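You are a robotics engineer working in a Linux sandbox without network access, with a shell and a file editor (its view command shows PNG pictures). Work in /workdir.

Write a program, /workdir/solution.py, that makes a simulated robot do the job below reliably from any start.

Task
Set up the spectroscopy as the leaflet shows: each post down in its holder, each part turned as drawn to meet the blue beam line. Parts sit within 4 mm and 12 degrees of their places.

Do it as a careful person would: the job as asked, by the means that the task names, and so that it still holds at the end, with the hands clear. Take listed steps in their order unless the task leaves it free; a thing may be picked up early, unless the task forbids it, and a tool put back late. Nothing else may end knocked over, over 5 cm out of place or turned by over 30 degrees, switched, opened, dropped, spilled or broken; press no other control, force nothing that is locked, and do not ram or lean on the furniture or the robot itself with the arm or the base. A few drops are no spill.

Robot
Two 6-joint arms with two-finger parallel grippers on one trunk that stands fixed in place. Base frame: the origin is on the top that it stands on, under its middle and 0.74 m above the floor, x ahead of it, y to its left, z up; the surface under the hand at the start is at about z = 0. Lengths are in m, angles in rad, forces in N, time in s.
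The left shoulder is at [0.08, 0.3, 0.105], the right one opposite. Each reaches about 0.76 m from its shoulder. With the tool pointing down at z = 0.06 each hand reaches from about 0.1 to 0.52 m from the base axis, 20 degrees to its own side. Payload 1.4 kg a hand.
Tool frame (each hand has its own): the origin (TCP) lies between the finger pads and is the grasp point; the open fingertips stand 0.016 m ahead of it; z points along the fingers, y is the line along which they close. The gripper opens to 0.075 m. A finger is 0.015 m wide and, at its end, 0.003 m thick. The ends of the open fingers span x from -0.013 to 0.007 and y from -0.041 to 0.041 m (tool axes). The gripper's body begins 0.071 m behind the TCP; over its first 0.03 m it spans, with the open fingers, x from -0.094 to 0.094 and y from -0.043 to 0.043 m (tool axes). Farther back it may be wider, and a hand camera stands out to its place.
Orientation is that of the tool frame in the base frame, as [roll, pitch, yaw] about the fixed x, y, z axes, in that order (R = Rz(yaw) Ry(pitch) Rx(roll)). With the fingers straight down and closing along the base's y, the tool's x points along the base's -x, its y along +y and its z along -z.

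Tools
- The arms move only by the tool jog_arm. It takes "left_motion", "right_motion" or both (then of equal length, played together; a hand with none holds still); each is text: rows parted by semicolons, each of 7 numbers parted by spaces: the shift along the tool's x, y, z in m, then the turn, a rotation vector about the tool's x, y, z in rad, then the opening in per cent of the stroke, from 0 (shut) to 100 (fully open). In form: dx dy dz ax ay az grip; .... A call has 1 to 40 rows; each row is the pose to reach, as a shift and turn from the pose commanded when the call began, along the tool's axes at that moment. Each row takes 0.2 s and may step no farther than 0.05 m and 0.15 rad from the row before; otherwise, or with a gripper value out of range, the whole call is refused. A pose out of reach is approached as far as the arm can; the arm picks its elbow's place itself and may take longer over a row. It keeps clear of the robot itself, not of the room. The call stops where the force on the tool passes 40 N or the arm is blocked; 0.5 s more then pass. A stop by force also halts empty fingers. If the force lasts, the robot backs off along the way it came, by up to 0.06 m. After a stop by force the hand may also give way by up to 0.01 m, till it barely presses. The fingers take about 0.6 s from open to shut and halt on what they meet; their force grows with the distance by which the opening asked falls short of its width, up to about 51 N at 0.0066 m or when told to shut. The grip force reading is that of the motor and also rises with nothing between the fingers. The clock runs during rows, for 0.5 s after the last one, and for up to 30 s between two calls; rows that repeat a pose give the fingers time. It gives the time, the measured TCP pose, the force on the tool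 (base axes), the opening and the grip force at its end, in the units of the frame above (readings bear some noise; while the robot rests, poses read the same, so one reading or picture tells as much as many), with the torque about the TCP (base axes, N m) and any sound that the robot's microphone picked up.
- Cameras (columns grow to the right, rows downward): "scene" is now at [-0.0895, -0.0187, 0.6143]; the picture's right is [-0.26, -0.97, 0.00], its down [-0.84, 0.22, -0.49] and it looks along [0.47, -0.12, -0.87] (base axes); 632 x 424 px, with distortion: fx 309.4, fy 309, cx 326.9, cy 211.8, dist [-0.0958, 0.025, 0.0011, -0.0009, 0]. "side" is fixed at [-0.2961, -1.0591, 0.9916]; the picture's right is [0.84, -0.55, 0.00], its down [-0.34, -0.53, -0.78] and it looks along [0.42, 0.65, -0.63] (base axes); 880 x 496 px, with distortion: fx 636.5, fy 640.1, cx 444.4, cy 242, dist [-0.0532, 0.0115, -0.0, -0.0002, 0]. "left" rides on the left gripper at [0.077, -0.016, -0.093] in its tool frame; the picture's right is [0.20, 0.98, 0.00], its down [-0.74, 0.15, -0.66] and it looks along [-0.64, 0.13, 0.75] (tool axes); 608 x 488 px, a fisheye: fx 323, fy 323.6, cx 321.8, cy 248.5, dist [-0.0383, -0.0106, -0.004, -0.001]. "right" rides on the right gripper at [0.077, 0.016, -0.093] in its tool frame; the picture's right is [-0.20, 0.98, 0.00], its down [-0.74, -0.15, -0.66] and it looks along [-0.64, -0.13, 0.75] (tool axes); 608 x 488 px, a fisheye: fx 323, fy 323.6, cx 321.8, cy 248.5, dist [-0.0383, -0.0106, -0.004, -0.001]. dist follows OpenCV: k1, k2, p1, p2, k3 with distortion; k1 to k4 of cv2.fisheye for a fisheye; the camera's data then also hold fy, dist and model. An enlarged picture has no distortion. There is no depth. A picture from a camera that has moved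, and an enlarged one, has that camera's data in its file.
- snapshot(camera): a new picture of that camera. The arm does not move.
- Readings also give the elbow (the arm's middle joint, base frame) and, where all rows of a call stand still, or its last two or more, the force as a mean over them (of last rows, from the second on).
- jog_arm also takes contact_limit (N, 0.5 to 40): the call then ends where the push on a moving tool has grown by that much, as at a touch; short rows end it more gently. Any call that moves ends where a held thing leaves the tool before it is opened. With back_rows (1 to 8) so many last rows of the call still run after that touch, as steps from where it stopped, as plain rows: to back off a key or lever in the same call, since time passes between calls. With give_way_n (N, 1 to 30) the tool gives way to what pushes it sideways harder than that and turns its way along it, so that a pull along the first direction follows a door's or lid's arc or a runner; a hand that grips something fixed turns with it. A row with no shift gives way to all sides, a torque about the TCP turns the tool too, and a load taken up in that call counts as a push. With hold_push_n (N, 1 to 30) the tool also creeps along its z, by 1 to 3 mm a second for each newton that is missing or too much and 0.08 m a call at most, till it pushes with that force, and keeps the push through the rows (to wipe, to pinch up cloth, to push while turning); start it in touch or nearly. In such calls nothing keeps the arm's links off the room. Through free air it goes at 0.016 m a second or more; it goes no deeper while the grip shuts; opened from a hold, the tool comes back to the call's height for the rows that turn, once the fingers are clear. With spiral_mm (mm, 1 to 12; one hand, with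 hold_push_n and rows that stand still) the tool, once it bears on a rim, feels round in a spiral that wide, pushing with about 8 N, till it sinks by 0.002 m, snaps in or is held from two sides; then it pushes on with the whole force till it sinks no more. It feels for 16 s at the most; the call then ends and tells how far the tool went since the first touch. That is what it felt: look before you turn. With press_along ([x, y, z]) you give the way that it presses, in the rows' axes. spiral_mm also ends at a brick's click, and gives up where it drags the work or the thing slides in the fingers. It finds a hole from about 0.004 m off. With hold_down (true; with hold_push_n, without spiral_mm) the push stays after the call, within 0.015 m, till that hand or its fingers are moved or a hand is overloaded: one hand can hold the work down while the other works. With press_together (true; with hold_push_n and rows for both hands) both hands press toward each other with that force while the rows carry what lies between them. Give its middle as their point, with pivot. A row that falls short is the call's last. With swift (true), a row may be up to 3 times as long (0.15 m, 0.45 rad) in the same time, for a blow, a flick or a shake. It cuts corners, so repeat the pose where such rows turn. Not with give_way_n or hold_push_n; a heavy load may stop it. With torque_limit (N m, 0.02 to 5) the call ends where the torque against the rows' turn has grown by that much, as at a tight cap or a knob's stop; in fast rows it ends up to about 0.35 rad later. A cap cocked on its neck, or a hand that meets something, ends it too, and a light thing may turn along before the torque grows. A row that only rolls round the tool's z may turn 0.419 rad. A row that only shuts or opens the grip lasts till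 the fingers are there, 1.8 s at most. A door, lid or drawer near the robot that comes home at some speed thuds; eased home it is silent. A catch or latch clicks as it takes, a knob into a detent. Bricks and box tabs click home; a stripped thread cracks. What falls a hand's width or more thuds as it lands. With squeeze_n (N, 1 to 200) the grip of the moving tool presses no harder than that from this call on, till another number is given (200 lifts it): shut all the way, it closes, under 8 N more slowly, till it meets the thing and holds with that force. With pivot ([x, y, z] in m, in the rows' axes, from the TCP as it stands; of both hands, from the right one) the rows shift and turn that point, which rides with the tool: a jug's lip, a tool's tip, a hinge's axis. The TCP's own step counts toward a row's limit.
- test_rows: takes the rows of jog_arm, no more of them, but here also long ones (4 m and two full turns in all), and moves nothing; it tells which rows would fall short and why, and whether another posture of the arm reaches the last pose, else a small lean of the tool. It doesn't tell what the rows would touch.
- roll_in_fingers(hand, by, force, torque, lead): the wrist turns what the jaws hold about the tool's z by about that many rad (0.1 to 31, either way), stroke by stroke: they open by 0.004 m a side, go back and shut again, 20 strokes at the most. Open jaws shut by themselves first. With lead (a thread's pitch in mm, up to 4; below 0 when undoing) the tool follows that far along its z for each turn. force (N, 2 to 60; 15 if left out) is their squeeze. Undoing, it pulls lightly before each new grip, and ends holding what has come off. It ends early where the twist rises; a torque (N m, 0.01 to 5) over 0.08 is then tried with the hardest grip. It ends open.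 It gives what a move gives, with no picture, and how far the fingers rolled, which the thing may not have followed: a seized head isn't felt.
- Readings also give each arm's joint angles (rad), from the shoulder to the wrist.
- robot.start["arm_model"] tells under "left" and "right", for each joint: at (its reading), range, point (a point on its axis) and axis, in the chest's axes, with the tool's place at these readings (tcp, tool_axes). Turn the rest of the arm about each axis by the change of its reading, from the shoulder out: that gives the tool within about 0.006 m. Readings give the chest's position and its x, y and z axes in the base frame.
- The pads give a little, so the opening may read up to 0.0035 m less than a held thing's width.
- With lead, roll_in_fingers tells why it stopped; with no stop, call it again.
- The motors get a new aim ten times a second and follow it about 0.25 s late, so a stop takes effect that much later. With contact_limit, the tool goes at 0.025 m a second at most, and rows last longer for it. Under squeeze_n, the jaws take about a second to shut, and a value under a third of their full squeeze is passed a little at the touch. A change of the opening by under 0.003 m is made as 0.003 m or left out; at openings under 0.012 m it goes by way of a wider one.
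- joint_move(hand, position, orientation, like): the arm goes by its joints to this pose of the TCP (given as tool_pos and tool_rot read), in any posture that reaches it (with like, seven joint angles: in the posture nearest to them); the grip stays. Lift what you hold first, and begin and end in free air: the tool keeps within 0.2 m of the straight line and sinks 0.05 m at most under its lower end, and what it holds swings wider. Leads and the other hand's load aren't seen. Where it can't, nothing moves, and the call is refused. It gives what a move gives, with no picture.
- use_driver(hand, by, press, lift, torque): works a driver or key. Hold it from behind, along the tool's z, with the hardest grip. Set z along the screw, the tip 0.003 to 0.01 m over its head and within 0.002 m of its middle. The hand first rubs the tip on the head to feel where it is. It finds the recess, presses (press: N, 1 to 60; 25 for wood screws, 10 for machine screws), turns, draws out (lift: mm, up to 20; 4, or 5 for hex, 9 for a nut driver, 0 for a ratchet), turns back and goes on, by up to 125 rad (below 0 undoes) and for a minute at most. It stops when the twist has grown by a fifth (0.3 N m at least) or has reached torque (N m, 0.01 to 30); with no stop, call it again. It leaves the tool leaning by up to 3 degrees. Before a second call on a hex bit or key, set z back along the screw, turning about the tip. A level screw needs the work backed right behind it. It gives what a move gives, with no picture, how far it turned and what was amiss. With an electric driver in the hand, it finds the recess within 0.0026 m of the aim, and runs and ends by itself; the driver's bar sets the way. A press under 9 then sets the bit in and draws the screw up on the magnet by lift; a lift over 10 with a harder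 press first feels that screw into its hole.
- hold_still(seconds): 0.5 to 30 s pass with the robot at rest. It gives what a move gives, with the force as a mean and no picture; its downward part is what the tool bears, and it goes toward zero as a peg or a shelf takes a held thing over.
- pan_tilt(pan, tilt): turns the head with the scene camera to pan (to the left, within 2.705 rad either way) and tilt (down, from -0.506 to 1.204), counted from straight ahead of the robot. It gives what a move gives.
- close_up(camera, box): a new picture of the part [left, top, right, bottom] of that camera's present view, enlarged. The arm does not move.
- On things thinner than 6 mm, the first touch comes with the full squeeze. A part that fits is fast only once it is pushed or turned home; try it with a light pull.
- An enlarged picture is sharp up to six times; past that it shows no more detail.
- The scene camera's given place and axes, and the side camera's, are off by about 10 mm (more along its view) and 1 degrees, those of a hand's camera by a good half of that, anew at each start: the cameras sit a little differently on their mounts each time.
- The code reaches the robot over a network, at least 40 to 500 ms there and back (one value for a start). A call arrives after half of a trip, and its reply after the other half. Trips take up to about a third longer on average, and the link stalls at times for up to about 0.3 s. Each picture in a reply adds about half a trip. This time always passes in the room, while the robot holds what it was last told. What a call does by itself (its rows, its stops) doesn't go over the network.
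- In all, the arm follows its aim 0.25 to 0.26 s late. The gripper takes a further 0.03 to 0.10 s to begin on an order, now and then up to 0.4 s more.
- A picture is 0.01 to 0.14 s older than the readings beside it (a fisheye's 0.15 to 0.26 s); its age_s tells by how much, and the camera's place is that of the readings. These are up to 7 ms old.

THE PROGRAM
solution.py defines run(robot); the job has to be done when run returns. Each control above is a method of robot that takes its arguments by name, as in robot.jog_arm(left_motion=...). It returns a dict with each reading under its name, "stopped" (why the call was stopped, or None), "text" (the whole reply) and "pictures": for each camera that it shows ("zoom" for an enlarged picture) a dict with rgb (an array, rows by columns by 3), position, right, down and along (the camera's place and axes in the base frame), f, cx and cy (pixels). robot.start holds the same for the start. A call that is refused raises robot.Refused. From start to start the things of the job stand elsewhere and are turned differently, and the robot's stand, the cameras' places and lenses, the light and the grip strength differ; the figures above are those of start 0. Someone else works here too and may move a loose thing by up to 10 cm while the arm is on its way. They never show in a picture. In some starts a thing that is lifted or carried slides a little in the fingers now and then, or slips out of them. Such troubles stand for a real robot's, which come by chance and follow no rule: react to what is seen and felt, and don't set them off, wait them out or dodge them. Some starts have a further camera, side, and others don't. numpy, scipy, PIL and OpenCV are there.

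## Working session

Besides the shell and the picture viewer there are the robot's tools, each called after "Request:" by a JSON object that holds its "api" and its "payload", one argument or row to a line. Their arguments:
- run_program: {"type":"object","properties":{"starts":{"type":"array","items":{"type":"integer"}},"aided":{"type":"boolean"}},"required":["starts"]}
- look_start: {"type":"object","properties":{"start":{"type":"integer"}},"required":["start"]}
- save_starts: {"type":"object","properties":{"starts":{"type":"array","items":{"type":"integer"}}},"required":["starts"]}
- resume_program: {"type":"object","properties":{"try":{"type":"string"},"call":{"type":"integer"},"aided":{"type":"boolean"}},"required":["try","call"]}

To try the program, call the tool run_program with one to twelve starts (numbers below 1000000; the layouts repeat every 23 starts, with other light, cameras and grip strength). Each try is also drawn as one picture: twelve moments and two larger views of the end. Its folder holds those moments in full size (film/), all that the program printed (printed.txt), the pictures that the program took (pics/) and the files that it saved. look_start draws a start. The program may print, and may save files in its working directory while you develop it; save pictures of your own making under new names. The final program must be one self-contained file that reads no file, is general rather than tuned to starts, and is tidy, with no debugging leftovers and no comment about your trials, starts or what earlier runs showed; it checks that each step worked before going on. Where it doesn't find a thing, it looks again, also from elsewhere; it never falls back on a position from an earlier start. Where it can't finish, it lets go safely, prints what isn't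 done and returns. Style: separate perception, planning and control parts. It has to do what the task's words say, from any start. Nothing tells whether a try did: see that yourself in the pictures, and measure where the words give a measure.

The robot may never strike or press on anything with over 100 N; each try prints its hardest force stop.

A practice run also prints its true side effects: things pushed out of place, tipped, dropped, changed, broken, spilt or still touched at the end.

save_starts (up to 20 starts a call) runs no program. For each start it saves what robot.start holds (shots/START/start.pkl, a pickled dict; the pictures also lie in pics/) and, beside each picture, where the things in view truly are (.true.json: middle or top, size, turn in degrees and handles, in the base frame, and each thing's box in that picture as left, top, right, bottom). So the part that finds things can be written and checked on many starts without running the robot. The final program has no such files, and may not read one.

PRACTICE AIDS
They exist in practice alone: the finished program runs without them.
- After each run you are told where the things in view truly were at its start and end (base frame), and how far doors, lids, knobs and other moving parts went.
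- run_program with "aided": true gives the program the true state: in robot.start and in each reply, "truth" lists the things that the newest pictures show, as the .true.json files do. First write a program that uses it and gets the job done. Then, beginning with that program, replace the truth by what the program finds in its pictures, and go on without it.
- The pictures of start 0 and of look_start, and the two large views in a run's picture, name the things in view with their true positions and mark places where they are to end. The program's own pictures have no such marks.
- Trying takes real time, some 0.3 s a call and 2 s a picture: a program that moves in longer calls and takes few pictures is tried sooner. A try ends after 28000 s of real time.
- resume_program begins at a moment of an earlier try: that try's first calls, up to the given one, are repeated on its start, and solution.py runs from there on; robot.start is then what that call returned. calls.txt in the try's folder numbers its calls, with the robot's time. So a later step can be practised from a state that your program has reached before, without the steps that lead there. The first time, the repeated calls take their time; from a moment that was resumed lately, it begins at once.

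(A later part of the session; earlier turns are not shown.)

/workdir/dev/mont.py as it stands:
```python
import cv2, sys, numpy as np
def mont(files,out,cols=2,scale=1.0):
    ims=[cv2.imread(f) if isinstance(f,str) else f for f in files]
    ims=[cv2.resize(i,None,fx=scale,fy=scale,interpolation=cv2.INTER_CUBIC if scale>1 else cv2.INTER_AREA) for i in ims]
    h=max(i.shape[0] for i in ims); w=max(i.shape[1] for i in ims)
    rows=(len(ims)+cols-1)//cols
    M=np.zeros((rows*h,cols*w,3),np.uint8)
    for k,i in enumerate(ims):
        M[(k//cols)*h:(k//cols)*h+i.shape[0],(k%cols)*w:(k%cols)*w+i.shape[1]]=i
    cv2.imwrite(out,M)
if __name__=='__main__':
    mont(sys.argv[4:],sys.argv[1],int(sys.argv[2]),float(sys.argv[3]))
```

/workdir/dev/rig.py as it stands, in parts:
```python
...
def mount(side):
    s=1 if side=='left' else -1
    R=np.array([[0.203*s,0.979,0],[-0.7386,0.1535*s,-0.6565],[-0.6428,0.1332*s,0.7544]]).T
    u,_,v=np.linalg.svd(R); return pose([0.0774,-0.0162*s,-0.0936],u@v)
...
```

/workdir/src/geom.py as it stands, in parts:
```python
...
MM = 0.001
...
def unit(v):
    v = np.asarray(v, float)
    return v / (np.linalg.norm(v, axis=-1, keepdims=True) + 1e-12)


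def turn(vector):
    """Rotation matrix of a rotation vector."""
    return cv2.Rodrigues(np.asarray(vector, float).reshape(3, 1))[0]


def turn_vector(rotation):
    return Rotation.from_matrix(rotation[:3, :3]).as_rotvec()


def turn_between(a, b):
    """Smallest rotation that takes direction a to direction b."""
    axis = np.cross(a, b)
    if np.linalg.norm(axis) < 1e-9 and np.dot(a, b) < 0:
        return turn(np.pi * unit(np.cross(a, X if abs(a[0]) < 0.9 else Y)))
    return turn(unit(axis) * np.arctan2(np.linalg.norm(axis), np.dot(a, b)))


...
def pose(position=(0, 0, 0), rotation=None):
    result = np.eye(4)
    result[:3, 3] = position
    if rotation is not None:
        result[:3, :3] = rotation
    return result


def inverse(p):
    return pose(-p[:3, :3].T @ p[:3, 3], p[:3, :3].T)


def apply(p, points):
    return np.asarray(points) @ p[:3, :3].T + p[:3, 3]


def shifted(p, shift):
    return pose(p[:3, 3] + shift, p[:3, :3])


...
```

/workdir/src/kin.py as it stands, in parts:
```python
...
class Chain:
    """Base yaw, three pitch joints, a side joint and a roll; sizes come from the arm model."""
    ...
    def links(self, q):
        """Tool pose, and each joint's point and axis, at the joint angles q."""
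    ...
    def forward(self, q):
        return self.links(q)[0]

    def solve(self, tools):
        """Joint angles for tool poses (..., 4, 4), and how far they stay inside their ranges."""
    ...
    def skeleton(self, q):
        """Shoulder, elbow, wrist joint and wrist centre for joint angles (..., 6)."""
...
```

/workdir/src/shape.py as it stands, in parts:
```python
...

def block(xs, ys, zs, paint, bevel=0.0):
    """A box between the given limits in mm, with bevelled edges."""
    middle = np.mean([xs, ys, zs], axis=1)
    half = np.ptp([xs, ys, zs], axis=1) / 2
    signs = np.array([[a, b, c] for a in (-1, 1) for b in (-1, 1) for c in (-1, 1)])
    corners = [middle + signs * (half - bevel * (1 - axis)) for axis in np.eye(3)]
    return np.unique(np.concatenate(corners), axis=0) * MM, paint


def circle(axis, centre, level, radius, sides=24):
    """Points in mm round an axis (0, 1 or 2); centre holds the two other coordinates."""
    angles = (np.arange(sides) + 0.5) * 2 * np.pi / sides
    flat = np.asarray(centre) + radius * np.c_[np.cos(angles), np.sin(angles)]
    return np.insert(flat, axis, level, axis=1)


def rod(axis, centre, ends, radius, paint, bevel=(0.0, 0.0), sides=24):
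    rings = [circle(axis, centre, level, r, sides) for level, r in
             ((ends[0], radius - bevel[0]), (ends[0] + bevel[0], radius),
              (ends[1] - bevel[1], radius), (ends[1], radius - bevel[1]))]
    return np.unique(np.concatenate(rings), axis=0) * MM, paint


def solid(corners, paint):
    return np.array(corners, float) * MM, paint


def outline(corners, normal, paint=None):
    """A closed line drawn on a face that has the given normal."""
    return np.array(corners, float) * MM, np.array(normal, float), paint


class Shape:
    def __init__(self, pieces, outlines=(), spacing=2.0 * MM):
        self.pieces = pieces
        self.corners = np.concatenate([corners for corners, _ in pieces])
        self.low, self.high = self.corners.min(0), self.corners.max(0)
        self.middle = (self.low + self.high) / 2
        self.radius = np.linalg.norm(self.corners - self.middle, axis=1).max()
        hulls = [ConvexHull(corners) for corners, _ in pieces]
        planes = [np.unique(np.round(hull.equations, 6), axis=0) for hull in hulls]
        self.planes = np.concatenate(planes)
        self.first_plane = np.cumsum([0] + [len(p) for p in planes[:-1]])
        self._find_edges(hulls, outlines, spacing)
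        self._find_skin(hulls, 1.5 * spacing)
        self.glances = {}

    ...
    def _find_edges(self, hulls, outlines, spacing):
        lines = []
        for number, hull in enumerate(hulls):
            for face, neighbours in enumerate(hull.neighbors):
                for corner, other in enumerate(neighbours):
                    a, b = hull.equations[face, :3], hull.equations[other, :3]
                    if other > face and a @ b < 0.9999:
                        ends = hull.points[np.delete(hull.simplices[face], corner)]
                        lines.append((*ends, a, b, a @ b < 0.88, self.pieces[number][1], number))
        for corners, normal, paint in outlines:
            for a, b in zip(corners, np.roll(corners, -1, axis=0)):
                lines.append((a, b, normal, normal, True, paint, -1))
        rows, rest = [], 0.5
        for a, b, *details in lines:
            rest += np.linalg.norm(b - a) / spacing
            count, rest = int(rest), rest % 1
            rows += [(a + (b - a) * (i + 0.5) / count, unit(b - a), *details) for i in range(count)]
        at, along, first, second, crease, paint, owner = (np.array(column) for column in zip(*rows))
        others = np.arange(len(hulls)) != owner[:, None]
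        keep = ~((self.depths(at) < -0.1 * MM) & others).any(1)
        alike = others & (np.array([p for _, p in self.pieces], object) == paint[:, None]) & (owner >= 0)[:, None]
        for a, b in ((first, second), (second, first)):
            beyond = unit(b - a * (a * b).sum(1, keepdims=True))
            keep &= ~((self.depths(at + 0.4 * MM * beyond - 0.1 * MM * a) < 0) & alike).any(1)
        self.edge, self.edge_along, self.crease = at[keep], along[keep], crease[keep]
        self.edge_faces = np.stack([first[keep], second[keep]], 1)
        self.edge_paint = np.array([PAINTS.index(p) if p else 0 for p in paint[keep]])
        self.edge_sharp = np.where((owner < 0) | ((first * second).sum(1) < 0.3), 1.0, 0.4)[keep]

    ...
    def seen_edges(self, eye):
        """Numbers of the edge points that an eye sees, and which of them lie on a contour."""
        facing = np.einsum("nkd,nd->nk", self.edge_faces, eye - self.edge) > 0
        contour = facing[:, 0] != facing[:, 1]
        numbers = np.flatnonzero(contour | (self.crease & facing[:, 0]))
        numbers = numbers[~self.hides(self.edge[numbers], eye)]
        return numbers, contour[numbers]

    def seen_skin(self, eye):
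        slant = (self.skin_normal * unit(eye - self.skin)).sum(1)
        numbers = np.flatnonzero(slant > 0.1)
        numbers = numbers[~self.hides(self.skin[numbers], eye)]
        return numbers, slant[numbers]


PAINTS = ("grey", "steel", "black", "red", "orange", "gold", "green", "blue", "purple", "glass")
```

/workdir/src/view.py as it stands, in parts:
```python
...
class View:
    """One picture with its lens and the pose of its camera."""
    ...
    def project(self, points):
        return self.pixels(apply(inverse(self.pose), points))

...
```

View /workdir/pics/f.png

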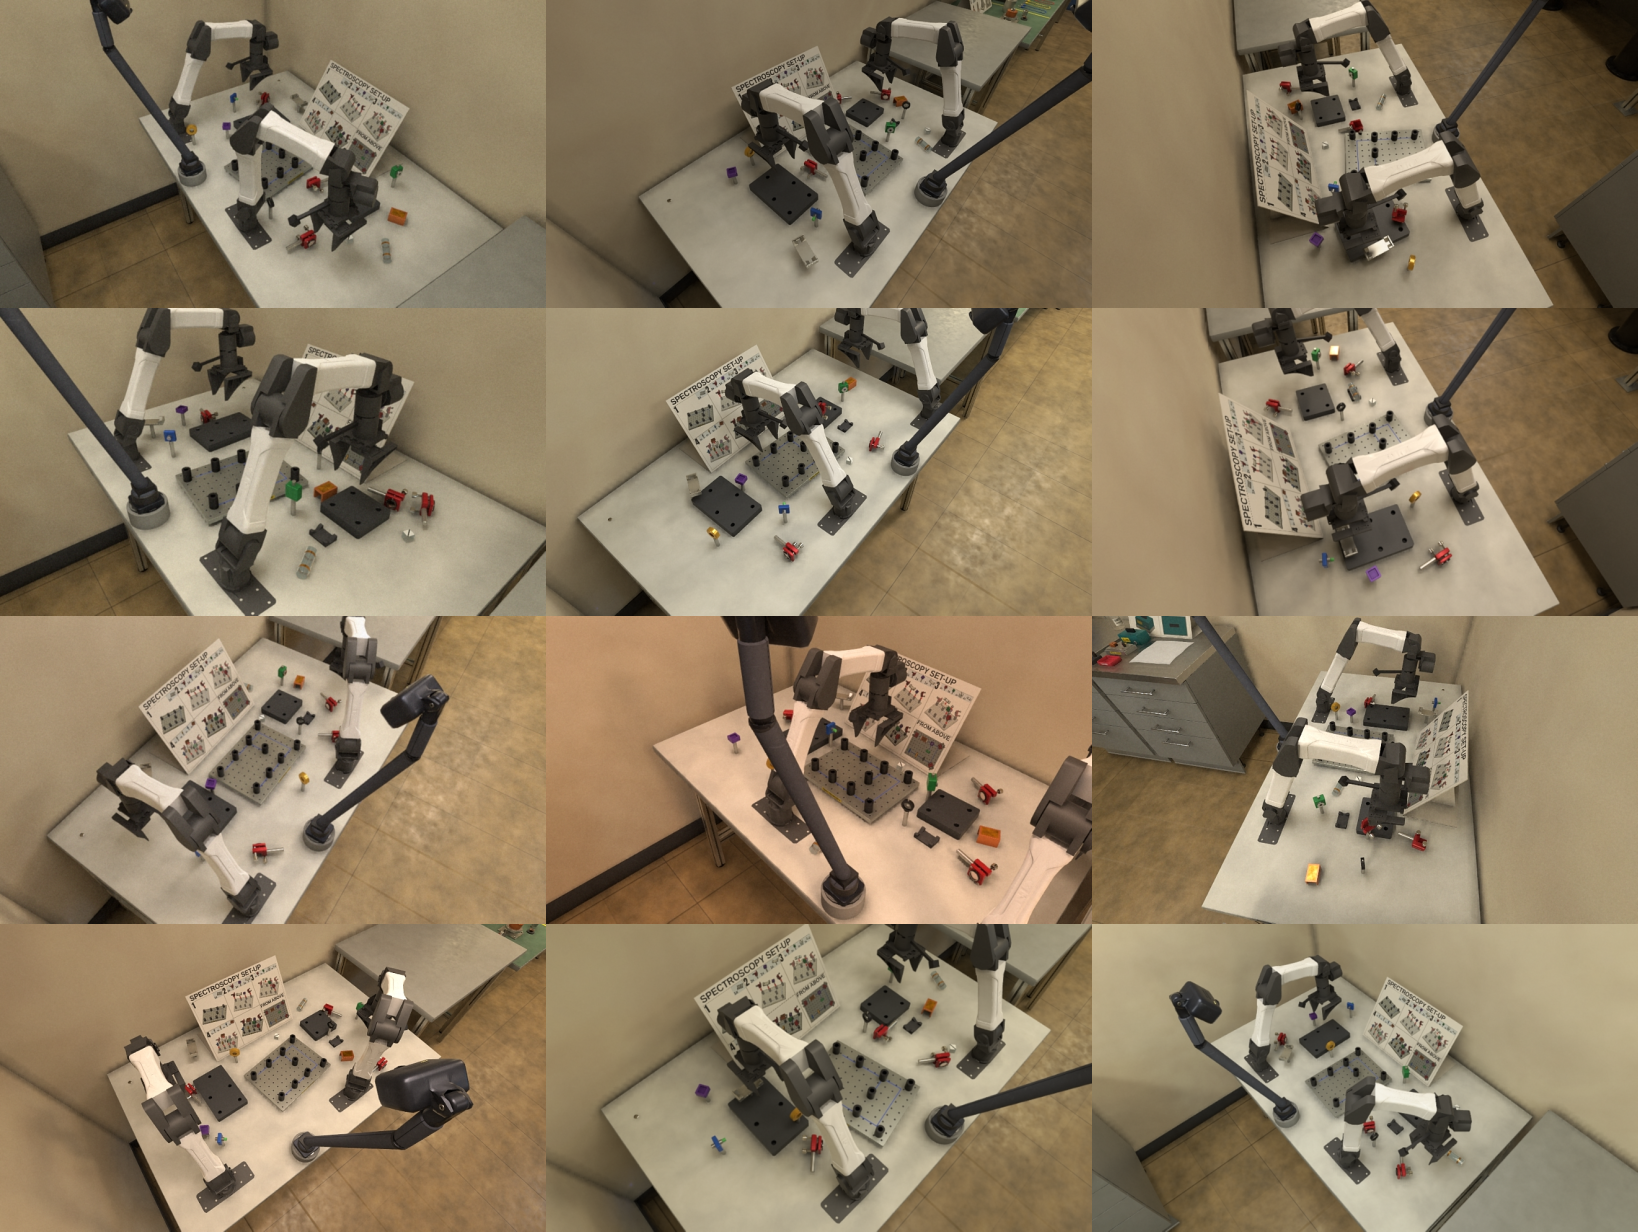

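```bash
cd /workdir; export OMP_NUM_THREADS=1 OPENBLAS_NUM_THREADS=1
cat > /tmp/a.py <<'E'
import sys,pickle; sys.path[:0]=['/workdir/dev','/workdir/src']
from board0 import *
np.set_printoptions(precision=2,suppress=True,linewidth=170)
def torque(ch,q):
    T,P,A=ch.links(q); tau=np.zeros(6)
    ms=[(1,1.4,(P[1]+P[2])/2),(2,1.0,(P[2]+P[3])/2),(3,0.45,apply(T,[-.044,0,-.19])),(5,0.4,apply(T,[-.044,0,-.15])),(5,0.6,apply(T,[-.04,0,-.09]))]
    for j in range(6):
        for k,m,c in ms:
            if k>=j: tau[j]+=np.dot(A[j],np.cross(c-P[j],[0,0,-9.81*m]))
    return tau
for run in('007_start22','008_start11'):
  res,model=pickle.load(open(f'runs/{run}/cal.pkl','rb'))
  for h in ('left','right'):
    ch=Chain(model[h],np.array([0,0,0.1049])); D=[r for r in res if r[0]==h and r[2]>30]; C=[shifted(r[1],[0,0,.004]) for r in D]
    Q=np.array([ch.solve(r[4]['read'])[0] for r in D]); tau=np.array([torque(ch,q) for q in Q]); lag=np.array([ch.solve(r[4]['cmd'])[0] for r in D])-Q
    def fit(feats,name,base=(300,300,3000,3000,3000,100)):
        def f(x):
            M=mount(h)@pose(x[:3],turn(x[3:6])); W=pose(x[6:9],turn(x[9:12])); dq=sum(F*x[12+6*i:18+6*i] for i,F in enumerate(feats)); out=[]
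            for c0,q in zip(C,Q+dq):
                c=W@ch.forward(q)@M; out.append(np.r_[(c0[:3,3]-c[:3,3])*1000,np.degrees(turn_vector(inverse(c)@c0))*4])
            return np.r_[np.ravel(out),x[:3]*150,x[3:6]*120,x[6:12]*base,x[12:]*30]
        r=least_squares(f,np.zeros(12+6*len(feats))); e=r.fun[:6*len(D)].reshape(-1,6)
        print(run,h,name,'rms mm %.2f deg %.2f'%(np.sqrt((e[:,:3]**2).sum(1).mean()),np.sqrt((e[:,3:]**2).sum(1).mean())/4),r.x[6:9]*1000,np.degrees(r.x[9:12]),*np.degrees(r.x[12:].reshape(-1,6)))
    one=np.ones_like(Q)
    fit([one],'offset'); fit([one],'free',(300,300,300,100,100,100)); fit([one,tau*.3],'tau'); fit([one,tau*.3,np.tanh(tau/.05)*.3],'tau sgn'); fit([one,tau*.3,np.tanh(lag/.004)*.3],'tau lag')
E
python /tmp/a.py
```

```text
007_start22 left offset rms mm 1.40 deg 0.31 [-0.82 -5.04 -0.15] [ 0.01 -0.02 -0.01] [-0.23 -0.11  1.02  0.23  1.64 -1.67]
007_start22 left free rms mm 0.85 deg 0.23 [ 1.69 -2.86 -5.58] [ 0.34 -0.64 -0.3 ] [-0.45 -0.05  0.45  0.78  1.09 -1.39]
007_start22 left tau rms mm 1.37 deg 0.29 [-0.86 -5.27 -0.12] [ 0.01 -0.02 -0.01] [-0.24 -0.37  0.36  0.25  1.65 -1.69] [ 0.    0.14  0.4   0.49  0.9  -0.11]
007_start22 left tau sgn rms mm 1.35 deg 0.28 [-0.86 -5.16 -0.11] [ 0.01 -0.02 -0.  ] [-0.23 -0.32  0.25 -0.03  1.66 -1.67] [-0.    0.14  0.45  0.08  0.97 -0.02] [ 0.   -0.1   0.08  1.16 -0.06 -0.36]
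007_start22 left tau lag rms mm 1.20 deg 0.26 [-0.98 -4.48 -0.14] [ 0.01 -0.02  0.03] [-0.18 -0.08  0.36  0.31  1.65 -1.65] [-0.    0.07  0.27  0.24  0.4  -0.1 ] [-0.57  0.11  0.23  0.01 -0.34 -0.09]
007_start22 right offset rms mm 2.68 deg 0.50 [ 2.34 -4.69 -0.32] [-0.02 -0.04  0.18] [-0.33  0.44  1.29  0.29 -1.24  2.43]
007_start22 right free rms mm 1.17 deg 0.24 [ 6.93 -8.66 -6.58] [-0.49 -1.25  0.71] [-0.63  0.65  0.62  1.02 -2.15  3.07]
007_start22 right tau rms mm 2.55 deg 0.50 [ 2.36 -4.49 -0.29] [-0.02 -0.04  0.19] [-0.34  0.14  0.34  0.18 -1.2   2.42] [-0.    0.13  0.59  1.45  1.23  0.16]
007_start22 right tau sgn rms mm 2.56 deg 0.49 [ 2.37 -4.5  -0.28] [-0.02 -0.04  0.19] [-0.33  0.13  0.33  0.27 -1.2   2.42] [ 0.    0.13  0.56  1.53 -0.09  0.02] [ 0.    0.04  0.1  -0.23  0.46  0.52]
007_start22 right tau lag rms mm 2.49 deg 0.48 [ 2.33 -4.68 -0.28] [-0.01 -0.04  0.18] [-0.31  0.09 -0.66  0.2  -1.18  2.41] [-0.    0.2   1.17  1.66  0.56  0.15] [-0.1  -0.07  0.45  0.27 -0.14 -0.16]
008_start11 left offset rms mm 2.10 deg 0.39 [-3.29 -1.31  0.02] [ 0.01 -0.01  0.48] [-0.1   0.34  0.24 -0.96 -0.69 -0.47]
008_start11 left free rms mm 1.08 deg 0.25 [-1.02  1.48 -1.83] [ 0.32 -1.04  0.23] [-0.26  0.73  0.03 -0.8  -1.27  0.08]
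008_start11 left tau rms mm 2.01 deg 0.35 [-2.97 -1.53  0.02] [ 0.01 -0.01  0.42] [-0.09 -0.08  0.15 -1.17 -0.54 -0.41] [ 0.    0.14  0.22  0.65 -1.69  0.1 ]
008_start11 left tau sgn rms mm 2.02 deg 0.34 [-2.92 -1.43  0.03] [ 0.01 -0.01  0.42] [-0.08 -0.07  0.17 -1.05 -0.51 -0.35] [-0.    0.14  0.18  0.7  -1.09  0.05] [ 0.   -0.02  0.05 -0.31 -0.2   1.03]
008_start11 left tau lag rms mm 1.80 deg 0.31 [-3.05 -1.54  0.01] [ 0.   -0.01  0.43] [-0.04  0.01  0.04 -1.12 -0.52 -0.39] [-0.    0.07  0.3   0.88 -1.3  -0.  ] [-0.7  -0.13 -0.55  0.36  0.05 -0.48]
008_start11 right offset rms mm 1.41 deg 0.27 [-2.52  1.42  0.  ] [-0.01 -0.01 -0.32] [ 0.35  0.31 -0.27 -0.22  0.48 -0.58]
008_start11 right free rms mm 0.81 deg 0.19 [-0.52 -1.24 -1.34] [-0.34 -0.55 -0.1 ] [ 0.23  0.37  0.12 -0.54  0.05 -0.31]
008_start11 right tau rms mm 1.36 deg 0.26 [-2.38  1.79  0.01] [-0.01 -0.01 -0.29] [ 0.3  -0.   -0.48 -0.26  0.5  -0.58] [ 0.    0.1   0.23  0.24 -0.68  0.09]
008_start11 right tau sgn rms mm 1.35 deg 0.24 [-2.32  1.88  0.01] [-0.01 -0.01 -0.28] [ 0.3  -0.05 -0.44 -0.23  0.51 -0.57] [-0.    0.12  0.23  0.33 -1.51  0.04] [-0.   -0.02 -0.13 -0.06  0.76  0.79]
008_start11 right tau lag rms mm 1.13 deg 0.18 [-2.77  1.89  0.02] [-0.01 -0.01 -0.35] [ 0.21  0.11 -0.88 -0.1   0.44 -0.67] [ 0.    0.11  0.39 -0.77 -0.85  0.02] [-0.71 -0.1  -0.12 -0.29  0.4  -0.13]
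```

```bash
cd /workdir; export OMP_NUM_THREADS=1 OPENBLAS_NUM_THREADS=1; cat > /tmp/a.py <<'E'
import sys,pickle; sys.path[:0]=['/workdir/dev','/workdir/src']
from rig import *
from mont import mont
out,T0,model=pickle.load(open('runs/008_start11/z.pkl','rb'))
ims=[]
for w in('waveplate','iris','cube','cell','cradle','jacket'):
    L=[p['rgb'][...,::-1] for n,p,o in out if n=='part' and o['o']['name'].endswith(w)]
    ims+=[cv2.resize(i[60:-60,60:-60],(330,330),interpolation=cv2.INTER_AREA) for i in (L+L)[:5]]
mont(ims,'pics/f.png',5)
E
python /tmp/a.py
```

```text
(no output)
```

View /workdir/pics/f.png

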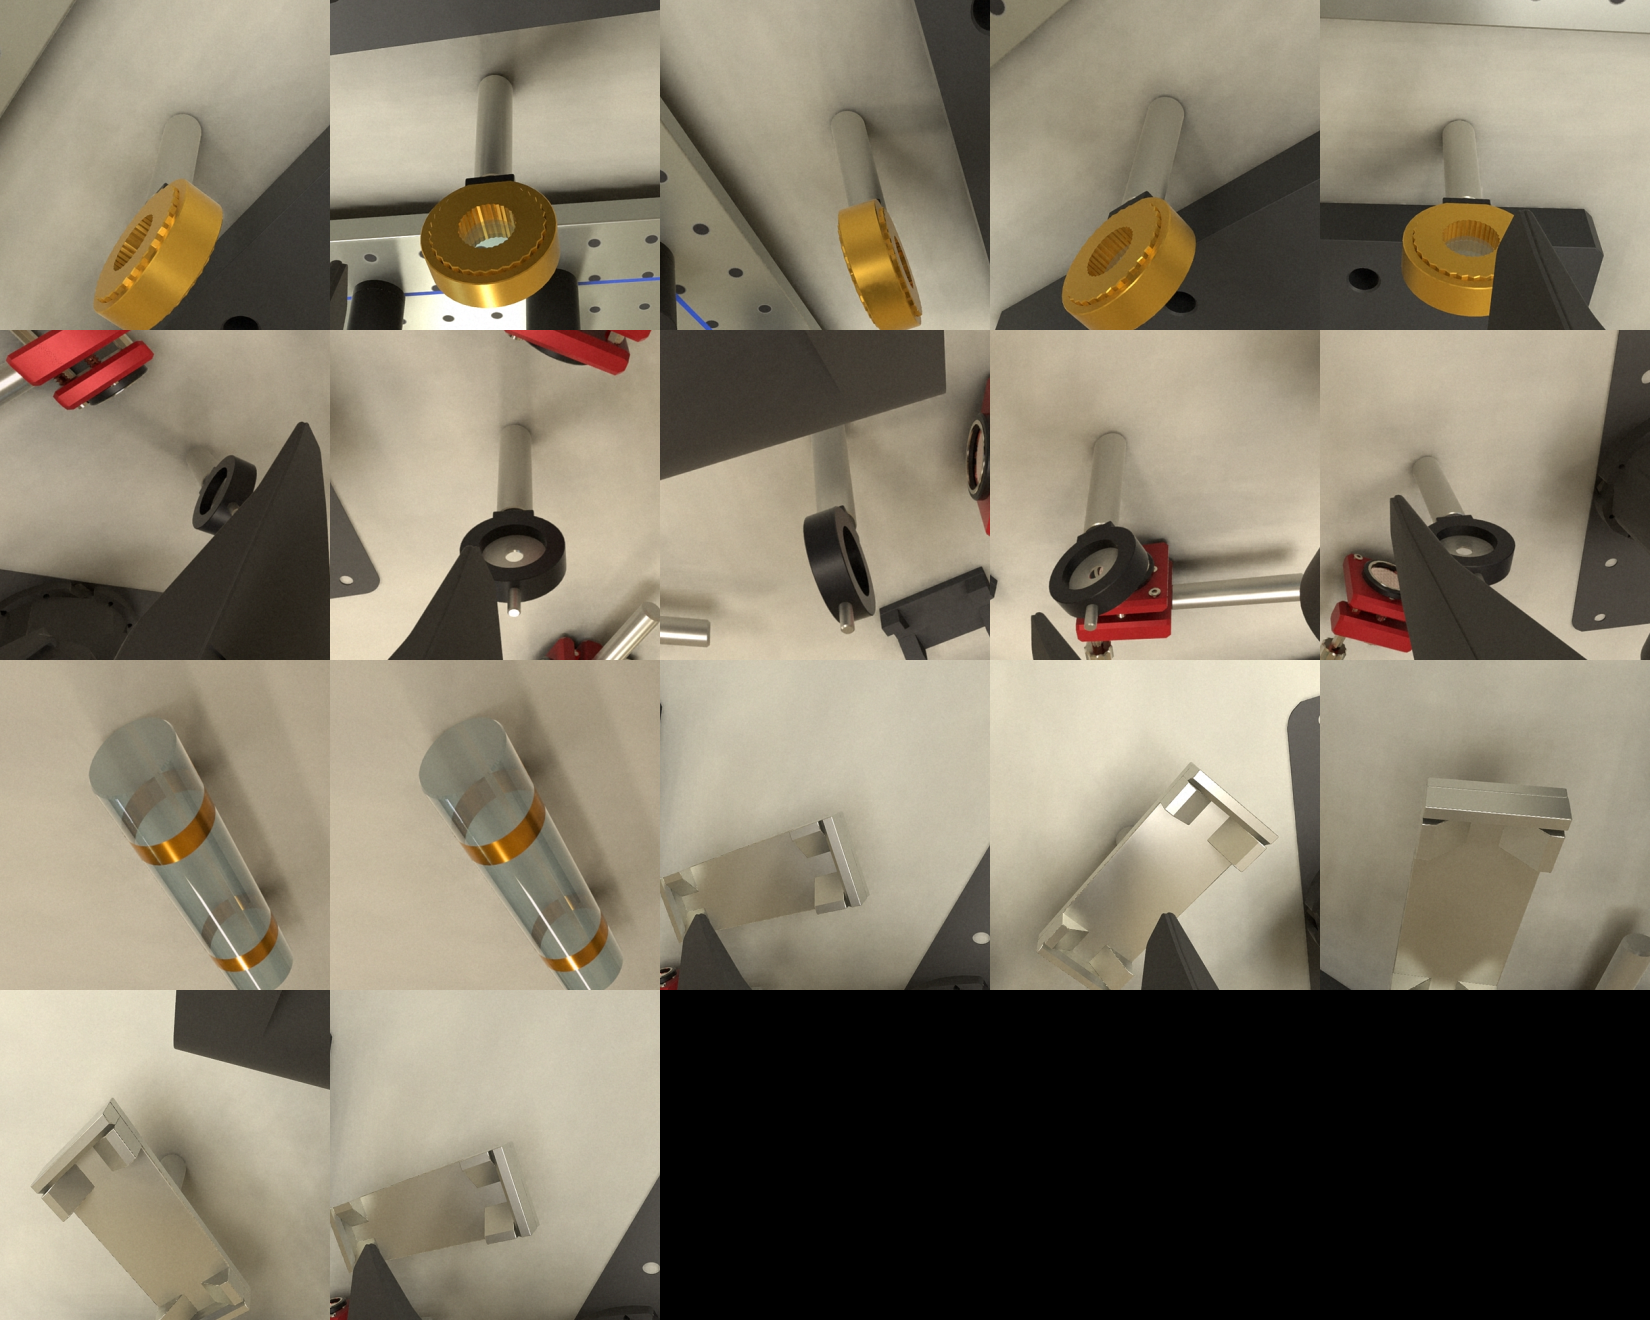

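```bash
cd /workdir; export OMP_NUM_THREADS=1 OPENBLAS_NUM_THREADS=1; cp -r src src_old; python - <<'E'
s=open('src/shape.py').read()
s=s.replace('''

PAINTS = ("grey", "steel", "black", "red", "orange", "gold", "green", "blue", "purple", "glass")
''','''
    def glance(self, eye, count=70):
        """A few of the edge and face points in sight from about there: (numbers, weights) of each."""
        distance = np.linalg.norm(eye - self.middle)
        key = (*np.round(5 * (eye - self.middle) / distance).astype(int), round(np.log(distance)))
        if key not in self.glances:
            edges, contour = self.seen_edges(eye)
            faces, slant = self.seen_skin(eye)
            self.glances[key] = (thinned(edges, np.where(contour, 1.0, 0.6 * self.edge_sharp[edges]), count),
                                 thinned(faces, slant * PAINT_WEIGHTS[self.skin_paint[faces]], count // 2))
        return self.glances[key]

    def distances(self, points):
        """Lower bounds of how far points lie from the shape."""
        along = points @ SLAB_NORMALS.T
        return (np.abs(along[:, None] - self.slab_middle) - self.slab_half).max(2).min(1)

    def resting_turns(self):
        """Orientations in which the shape can lie on a flat top, the steadiest first."""
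        mass = [ConvexHull(c).volume * (2.5 if paint == "steel" else 1) for c, paint in self.pieces]
        centre = np.average([c.mean(0) for c, _ in self.pieces], axis=0, weights=mass)
        planes = ConvexHull(self.corners).equations
        heights = -(planes[:, :3] @ centre + planes[:, 3])
        normals = []
        for normal in planes[np.argsort(heights), :3]:
            if all(normal @ other < 0.97 for other in normals):
                tipped = unit(normal + 0.06 * unit(np.cross(normal, SLAB_NORMALS + 0.01)))
                tipped = np.r_[tipped, unit(2 * normal - tipped)]
                if ((self.corners - centre) @ tipped.T).max(0).min() > ((self.corners - centre) @ normal).max():
                    normals.append(normal)
        return [turn_between(normal, -Z) for normal in normals]


def thinned(numbers, weights, count):
    """About count of the numbers, evenly drawn by weight."""
    if not len(numbers):
        return numbers
    return numbers[np.searchsorted(np.cumsum(weights), (np.arange(count) + 0.5) * weights.sum() / count)]
''')
s=s.replace('''def block(xs''','''PAINTS = ("grey", "steel", "glass", "black", "red", "orange", "gold", "green", "blue", "purple")
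PAINT_WEIGHTS = np.array([0.3, 0.3, 0.3, 1, 1, 1, 1, 1, 1, 1])
SLAB_NORMALS = unit([X, Y, Z, X + Y, X - Y, X + Z, X - Z, Y + Z, Y - Z])


def block(xs''',1)
s=s.replace('''        self._find_edges(hulls, outlines, spacing)
''','''        slabs = np.array([[(c @ SLAB_NORMALS.T).min(0), (c @ SLAB_NORMALS.T).max(0)] for c, _ in pieces])
        self.slab_middle, self.slab_half = slabs.mean(1), np.ptp(slabs, axis=1) / 2
        self._find_edges(hulls, outlines, spacing)
''')
s=s.replace('"""A few of the edge and face points in sight from about there: (numbers, weights) of each."""','"""Numbers of a few of the edge points and of the face points in sight from about there."""')
s=s.replace("        self.edge_paint = np.array([PAINTS.index(p) if p else 0 for p in paint[keep]])\n","")
open('src/shape.py','w').write(s)
E
cat > src/parts.py <<'E'
from shape import *
#--
# ======================================================================
# The kit: shapes in mm, with the origin under the middle, z up and the front toward +y
# ======================================================================

SIGNS = (-1, 1)


def post(length):
    return rod(2, (0, 0), (0, length), 6.35, "steel", (0.8, 0))


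def square(half_x, half_y, z):
    return [(-half_x, -half_y, z), (half_x, -half_y, z), (half_x, half_y, z), (-half_x, half_y, z)]


def mirror_shape():
    pieces = [post(53), block((-22, 22), (-6.9, 6.9), (53, 69.2), "red", 2),
              block((5.8, 22), (-6.9, 6.9), (53, 97), "red", 2),
              block((-20.4, 20.4), (11.5, 20.4), (54.6, 95.4), "red", 2),
              rod(1, (0, 75), (20.4, 24.4), 14.1, "black")]
    for s in SIGNS:
        pieces += [rod(1, (14 * s, 75 + 14 * s), (-20.5, 11.5), 2.8, "steel", sides=16),
                   rod(1, (14 * s, 75 + 14 * s), (-30.3, -20.5), 7.2, "steel", sides=16)]
    return Shape(pieces, [outline(circle(1, (0, 75), 24.4, 11.5), Y)])


def cube_table_shape():
    wall = [(x, s * y, z) for s in SIGNS for x, y, z in
            ((16, 14, 65), (16, 14, 70), (15, 15, 65), (15, 15, 70), (10.4, 10.4, 65), (10.4, 10.4, 68.8),
             (11.4, 11.4, 70))]
    floor = [corner for z in (55.4, 65) for corner in square(16, 14, z) + square(14, 16, z)]
    walls = [solid(np.round(np.array(wall) @ turn(Z * k * np.pi / 2), 6), "purple") for k in range(4)]
    return Shape([post(55.4), solid(floor, "purple")] + walls)


def detector_shape():
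    return Shape([post(56.7), block((-18, 18), (-10.8, 10.8), (56.7, 93.8), "green", 1),
                  rod(2, (0, 0), (93.8, 105), 5, "steel", sides=16), rod(1, (0, 75), (10.8, 16.2), 12.2, "steel")],
                 [outline(circle(1, (0, 75), 16.2, 5), Y)])


def collimator_shape():
    return Shape([post(58), block((-17, 17), (-5.9, 5.9), (58, 92), "blue", 1.1),
                  rod(1, (0, 75), (-14, 15.9), 6.1, "steel", sides=16),
                  rod(1, (0, 75), (-24.2, -14), 4.6, "green", sides=16)])


def waveplate_shape():
    return Shape([post(52), block((-8, 8), (-6, 6), (52, 55), "black"), rod(1, (0, 75), (-6, 6), 21, "gold", sides=32),
                  rod(1, (0, 75), (-7.5, 7.5), 18.25, "gold")],
                 [outline(circle(1, (0, 75), 7.5 * s, 9), s * Y) for s in SIGNS])


def iris_shape():
    return Shape([post(56.8), block((-7, 7), (-5, 5), (56.8, 60), "black"),
                  rod(1, (0, 75.2), (-5, 5), 17, "black", sides=32), rod(2, (0, 0), (91, 101), 2, "steel", sides=16)],
                 [outline(circle(1, (0, 75.2), 5 * s, 11), s * Y) for s in SIGNS])


def cradle_shape():
    pieces = [post(55.9), block((-43, 43), (-18, 18), (55.9, 60.5), "steel")]
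    for s in SIGNS:
        pieces.append(block(sorted((40 * s, 43 * s)), (-18, 18), (60.5, 70.9), "steel"))
        pieces += [solid([(s * x, t * y, z) for x in (27.2, 38.1)
                          for y, z in ((4.4, 60.5), (14.3, 70.6), (18.5, 66.4), (12.6, 60.5))], "steel") for t in SIGNS]
    return Shape(pieces)


def jacket_shape():
    walls = [block((-26.5, 26.5), sorted((17.5 * s, 13.4 * s)), (0, 31.5), "orange") for s in SIGNS]
    return Shape([block((-26.5, 26.5), (-17.5, 17.5), (27.2, 31.5), "orange")] + walls,
                 [outline(square(21.5, 13.2, 31.5), Z)])


def cell_shape():
    bands = [rod(0, (0, 12.5), sorted((18.2 * s, 24 * s)), 12.55, "gold") for s in SIGNS]
    return Shape([rod(0, (0, 12.5), (-37.5, 37.5), 12.4, "glass")] + bands)


def cube_shape():
    line = [(9.4 * s + 0.6 * t, -9.4 * s + 0.6 * t, z) for s in SIGNS for t in SIGNS for z in (19.9, 20.2)]
    return Shape([block((-10, 10), (-10, 10), (0, 20), "glass"), solid(line, "black")], spacing=1.2 * MM)


class Kind:
    """A kind of part. Each grip is (point between the pads, closing axis, width, cost)."""

    def __init__(self, name, shape, paint, fold, grips, squeeze=200, has_post=True, stands=True):
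        self.name, self.shape, self.paint, self.fold = name, shape, paint, fold
        self.squeeze, self.has_post, self.stands = squeeze, has_post, stands
        self.grips = [(np.array(point) * MM, axis, width * MM, cost) for point, axis, width, cost in grips]
        self.rests = shape.resting_turns()


def make_kinds():
    by_post = [((0, 0, 45), axis, 12.7, 3) for axis in (X, Y)]
    mirror_grips = ([((x, 6.75, z), Y, 27.3, 0) for x, z in ((16, 60), (18, 67), (19, 74), (9, 57))]
                    + [((0, 0, 64), X, 44, 0.2), ((0, 17, 88), X, 40.8, 0.4), ((0, 16, 75), X, 40.8, 0.4),
                       ((14, 0, 75), Z, 44, 1.5)])
    cell_grips = [((0, 0, 12.5), turn(X * roll) @ Y, 25, abs(roll)) for roll in (0, -0.3, 0.3)]
    kinds = [
        Kind("mirror", mirror_shape(), "red", 1, mirror_grips, stands=False),
        Kind("cradle", cradle_shape(), None, 2, [((0, 0, 58), Y, 36, 0)] + by_post),
        Kind("cube table", cube_table_shape(), "purple", 4, [((0, 0, 62), axis, 32, 0) for axis in (X, Y)]),
        Kind("detector", detector_shape(), "green", 1, [((0, 0, 82), X, 36, 0), ((0, 0, 72), X, 36, 0.2)] + by_post),
        Kind("iris", iris_shape(), "black", 2, [((0, 0, 87), Y, 10, 0), ((0, 0, 75), X, 34, 0.8)] + by_post),
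        Kind("waveplate", waveplate_shape(), "gold", 2, [((0, 0, 87), Y, 15, 0), ((0, 0, 75), X, 42, 0.8)] + by_post),
        Kind("collimator", collimator_shape(), "blue", 1,
             [((0, 0, 80), X, 34, 0)] + [((13 * s, 0, 86), Y, 11.8, 0.8) for s in SIGNS] + by_post),
        Kind("cube", cube_shape(), None, 2, [((0, 0, 15.5), axis, 20, 0) for axis in (X, Y)], 15, has_post=False),
        Kind("cell", cell_shape(), "gold", 2, cell_grips, 12, has_post=False),
        Kind("jacket", jacket_shape(), "orange", 2, [((0, 0, 24), Y, 35, 0), ((0, 0, 27), X, 53, 1.5)], 20,
             has_post=False)]
    return {kind.name: kind for kind in kinds}


KINDS = make_kinds()

# The breadboard, with x to the right and y to the top of the leaflet's view from above.
BOARD_TOP, HOLDER_TOP, HOLDER_FLOOR = 22.7 * MM, 55.7 * MM, 26.5 * MM
DOTS = np.array([(x, y, 23) for x in np.arange(-137.5, 140, 25) for y in np.arange(-100, 101, 25)]) * MM

# The leaflet's steps in order: name, kind, then either the holder or the part that takes it with the
# height on it, and the turn in degrees that takes the kind's front (+y) to where it is drawn.
STEPS = [("end mirror", "mirror", (-128, 72), -90), ("cradle", "cradle", (-42, 72), 0),
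         ("cube table", "cube table", (42, 72), 0), ("back mirror", "mirror", (121, 88), 135),
         ("front mirror", "mirror", (121, -88), 45), ("detector", "detector", (42, 0), 0),
         ("cube", "cube", ("cube table", 65), 0), ("cell", "cell", ("cradle", 61.2), 0),
         ("iris", "iris", (38, -72), 90), ("waveplate", "waveplate", (-38, -72), 90),
         ("collimator", "collimator", (-115, -72), -90), ("jacket", "jacket", ("cradle", 60.5), 0)]
HOLDERS = np.array([seat for _, kind, seat, _ in STEPS if KINDS[kind].has_post]) * MM

PLATE = Shape([block((-150, 150), (-112.5, 112.5), (10, 22.7), "grey")], spacing=8 * MM)
HOLDER = Shape([rod(2, (0, 0), (22.7, 55.7), 12, "black")], spacing=4 * MM)
STANDS = [Shape([block((-x, x), (-y, y), (0, z), "black")], spacing=spacing * MM)
          for x, y, z, spacing in ((68, 103, 26, 6), (66, 60, 26, 6), (28, 19, 12, 3))]
LEAFLET = Shape([solid([(x + back, y, z) for x, z in ((-96, 0), (93, 265)) for y in (-210, 210) for back in (0, 3)],
                       "grey")], spacing=12 * MM)
E
cat > src/body.py <<'E'
from parts import *
from kin import *
#--
# ======================================================================
# The robot's body: the hand in its tool frame, and balls that cover an arm
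# ======================================================================

STROKE = 75 * MM
PAD = np.array([-2, 0, 7]) * MM
# Sections of a finger in mm: z, the x of its slanted edge, its inner and its outer y.
FINGER_SECTIONS = np.array([(15.5, -5.3, 0, 2.5), (-11.7, -29, 1.1, 7.45), (-50, -63, 2.8, 23.7), (-71, -70, 3, 26)])
FINGER_FRONT = 6.6


def finger_pieces(sign, opening=0.0):
    sections = [[(x, sign * (y + opening / MM / 2), z) for x in (far, FINGER_FRONT) for y in (inner, outer)]
                for z, far, inner, outer in FINGER_SECTIONS]
    return [solid(a + b, "black") for a, b in zip(sections, sections[1:])]


def finger_points():
    points = []
    for z in (15.5, 11, 6, 0, -6, -12, -21, -31, -41, -51, -61, -71):
        far, inner, outer = (np.interp(-z, -FINGER_SECTIONS[:, 0], column) for column in FINGER_SECTIONS.T[1:])
        count = int((FINGER_FRONT - far) / (7 - 0.15 * z)) + 2
        points += [(x, y, z) for x in np.linspace(far, FINGER_FRONT, count) for y in (inner, outer)]
    return np.array(points) * MM


FINGERS = {sign: Shape(finger_pieces(sign), spacing=10 * MM) for sign in SIGNS}
FINGER_POINTS = finger_points()
PALM = Shape([block((-94, 9), (-64, 64), (-101, -62), "black")], spacing=20 * MM)
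PALM_BALLS = np.array([(x, y, -86, 17) for x in np.linspace(-80, -7, 5) for y in np.linspace(-31, 31, 4)]
                      + [(-44, 0, -120, 38), (-44, 0, -160, 40)]) * MM


def hand_balls(opening, camera):
    """Rows of (x, y, z, radius) that cover a hand whose camera sits at the given pose."""
    fingers = np.concatenate([(FINGER_POINTS + Y * opening / 2) * (1, sign, 1) for sign in SIGNS])
    lens = camera[:3, 3] - 8 * MM * camera[:3, 2]
    stalk = [(*(lens + share * (np.array([0, 0, -0.125]) - lens)), 11 * MM) for share in (0.3, 0.55, 0.8)]
    return np.r_[np.c_[fingers, np.zeros(len(fingers))], PALM_BALLS, stalk, [(*lens, 23 * MM)]]


def hand_blockers(tool, opening):
    """Shapes and poses of the pieces of a hand that its own camera sees."""
    return [(FINGERS[sign], tool @ pose(Y * sign * opening / 2)) for sign in SIGNS] + [(PALM, tool)]


def arm_balls(chain, q):
    """Balls (..., n, 4) that cover the links from the shoulder to the wrist."""
    joints = chain.skeleton(q)
    shoulder, elbow, bend, wrist = (joints[..., k, :] for k in range(4))
    normal = unit(np.cross(Z, shoulder - chain.base))
    centres = ([shoulder + share * (elbow - shoulder) for share in np.linspace(0.15, 1, 7)]
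               + [elbow + share * (bend - elbow) for share in np.linspace(0.15, 1, 7)]
               + [wrist, wrist - 0.055 * np.cross(normal, unit(wrist - bend))])
    radii = np.array([42, 40, 40, 40, 42, 48, 58, 62, 58, 55, 50, 48, 46, 46, 42, 40]) * MM
    centres = np.stack(centres, -2)
    return np.concatenate([centres, np.broadcast_to(radii[:, None], centres.shape[:-1] + (1,))], -1)


def moved_balls(tools, balls):
    """Balls of the tool frame at the tool poses (..., 4, 4)."""
    centres = balls[:, :3] @ np.swapaxes(tools[..., :3, :3], -1, -2) + tools[..., None, :3, 3]
    return np.concatenate([centres, np.broadcast_to(balls[:, 3:], centres.shape[:-1] + (1,))], -1)


# What stands fixed: the head's pole, and each arm's foot with its plate.
POLE_BALLS = np.array([(-0.42 * z + 0.02, 0, z, 0.048 if z < 0.12 else 0.035) for z in np.arange(0.02, 0.45, 0.035)]
                      + [(-0.14, 0, z, 0.09) for z in (0.5, 0.56, 0.62)])
ARM_FOOT = Shape([block((-38, 38), (-102, 102), (0, 8), "black"), rod(2, (0, 0), (0, 65), 42, "black", sides=8),
                  rod(2, (0, 0), (65, 145), 58, "black", sides=8)], spacing=20 * MM)
E
cat > /tmp/a.py <<'E'
import sys,pickle,time; sys.path[:0]=['/workdir/dev','/workdir/src']
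t=time.time()
from body import *; from rig import *; from mont import mont
print(time.time()-t,len(FINGER_POINTS))
np.set_printoptions(precision=2,suppress=True,linewidth=170)
for k in KINDS.values(): print(k.name,len(k.shape.edge),len(k.shape.skin),len(k.shape.planes),len(k.rests),[list(map(float,R[2].round(2))) for R in k.rests][:9])
ims=[]
for s in (0,3,2,18):
    st=pickle.load(open(f'shots/{s}/start.pkl','rb'))
    if 'side' not in st['pictures']: continue
    v=View(st['pictures']['side']); im=cv2.resize(v.rgb[...,::-1],None,fx=1.1,fy=1.1); B=[POLE_BALLS]
    for h in('left','right'):
        ch=Chain(st['arm_model'][h],np.array(st['chest position'])); q=np.array(st[h+'_joint angles'])[ch.used]
        B+=[arm_balls(ch,q),moved_balls(ch.forward(q),hand_balls(.075,mount(h))),np.c_[ARM_FOOT.edge+ch.base,np.zeros(len(ARM_FOOT.edge))]]
    for b in np.concatenate(B):
        u=v.project(b[:3])*1.1; cv2.circle(im,tuple(u.astype(int)),int(1.1*b[3]*v.focal[0]/np.linalg.norm(b[:3]-v.pose[:3,3])),(0,255,0),1,cv2.LINE_AA)
    ims.append(im)
mont(ims,'pics/f.png',2)
E
python /tmp/a.py
```

```text
0.6136648654937744 130
mirror 2241 1513 226 13 [[-1.0, 0.0, 0.0], [-0.96, 0.0, 0.28], [-0.88, 0.39, 0.28], [-0.17, -0.94, 0.29], [-0.47, -0.81, 0.35], [0.96, 0.0, 0.28], [1.0, 0.0, 0.0], [-0.33, 0.89, 0.33], [0.81, -0.47, 0.35]]
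cradle 1200 1409 92 7 [[0.0, -0.98, 0.21], [0.0, 0.98, 0.21], [-0.0, 0.0, -1.0], [0.83, 0.0, 0.55], [-0.83, 0.0, 0.55], [0.7, -0.4, 0.59], [0.0, 0.0, 1.0]]
cube table 994 708 96 16 [[0.98, 0.0, 0.17], [-0.98, 0.0, 0.17], [0.0, 0.98, 0.17], [0.0, -0.98, 0.17], [0.84, 0.48, 0.26], [-0.48, -0.84, 0.26], [0.48, -0.84, 0.26], [0.48, 0.84, 0.26], [-0.84, 0.48, 0.26]]
detector 1391 957 120 6 [[0.0, 1.0, 0.08], [0.0, -0.99, 0.16], [0.98, 0.0, 0.2], [-0.98, 0.0, 0.2], [-0.0, 0.0, -1.0], [0.0, 0.0, 1.0]]
iris 1147 594 108 19 [[0.0, -1.0, 0.0], [0.0, 1.0, 0.0], [-0.5, 0.86, 0.09], [0.5, 0.86, 0.09], [0.5, -0.86, 0.09], [-0.5, -0.86, 0.09], [-0.7, -0.7, 0.13], [0.7, 0.7, 0.13], [0.99, 0.0, 0.14]]
waveplate 1278 793 116 11 [[0.0, -1.0, 0.02], [0.0, 1.0, 0.02], [0.98, 0.0, 0.2], [-0.98, 0.0, 0.2], [0.85, -0.49, 0.2], [-0.85, -0.49, 0.2], [0.85, 0.49, 0.2], [-0.94, 0.25, 0.21], [0.94, 0.25, 0.21]]
collimator 1360 786 112 18 [[0.6, -0.79, 0.13], [-0.6, -0.79, 0.13], [0.0, -0.99, 0.14], [-0.26, -0.96, 0.14], [0.26, -0.96, 0.14], [-0.77, 0.62, 0.17], [0.77, 0.62, 0.17], [0.98, 0.0, 0.18], [-0.98, 0.0, 0.18]]
cube 248 747 12 6 [[1.0, 0.0, 0.0], [0.0, -1.0, 0.0], [0.0, 1.0, 0.0], [-1.0, 0.0, 0.0], [0.0, 0.0, 1.0], [-0.0, 0.0, -1.0]]
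cell 1150 860 78 26 [[0.0, 0.71, 0.71], [0.0, -0.5, 0.87], [0.0, 0.26, 0.97], [0.0, -0.26, 0.97], [0.0, 0.5, 0.87], [0.0, 0.0, 1.0], [0.0, 0.97, 0.26], [0.0, 0.87, 0.5], [0.0, -0.97, 0.26]]
jacket 485 1295 18 6 [[-0.0, 0.0, -1.0], [0.0, 1.0, 0.0], [0.0, -1.0, 0.0], [0.0, 0.0, 1.0], [-1.0, 0.0, 0.0], [1.0, 0.0, 0.0]]
```

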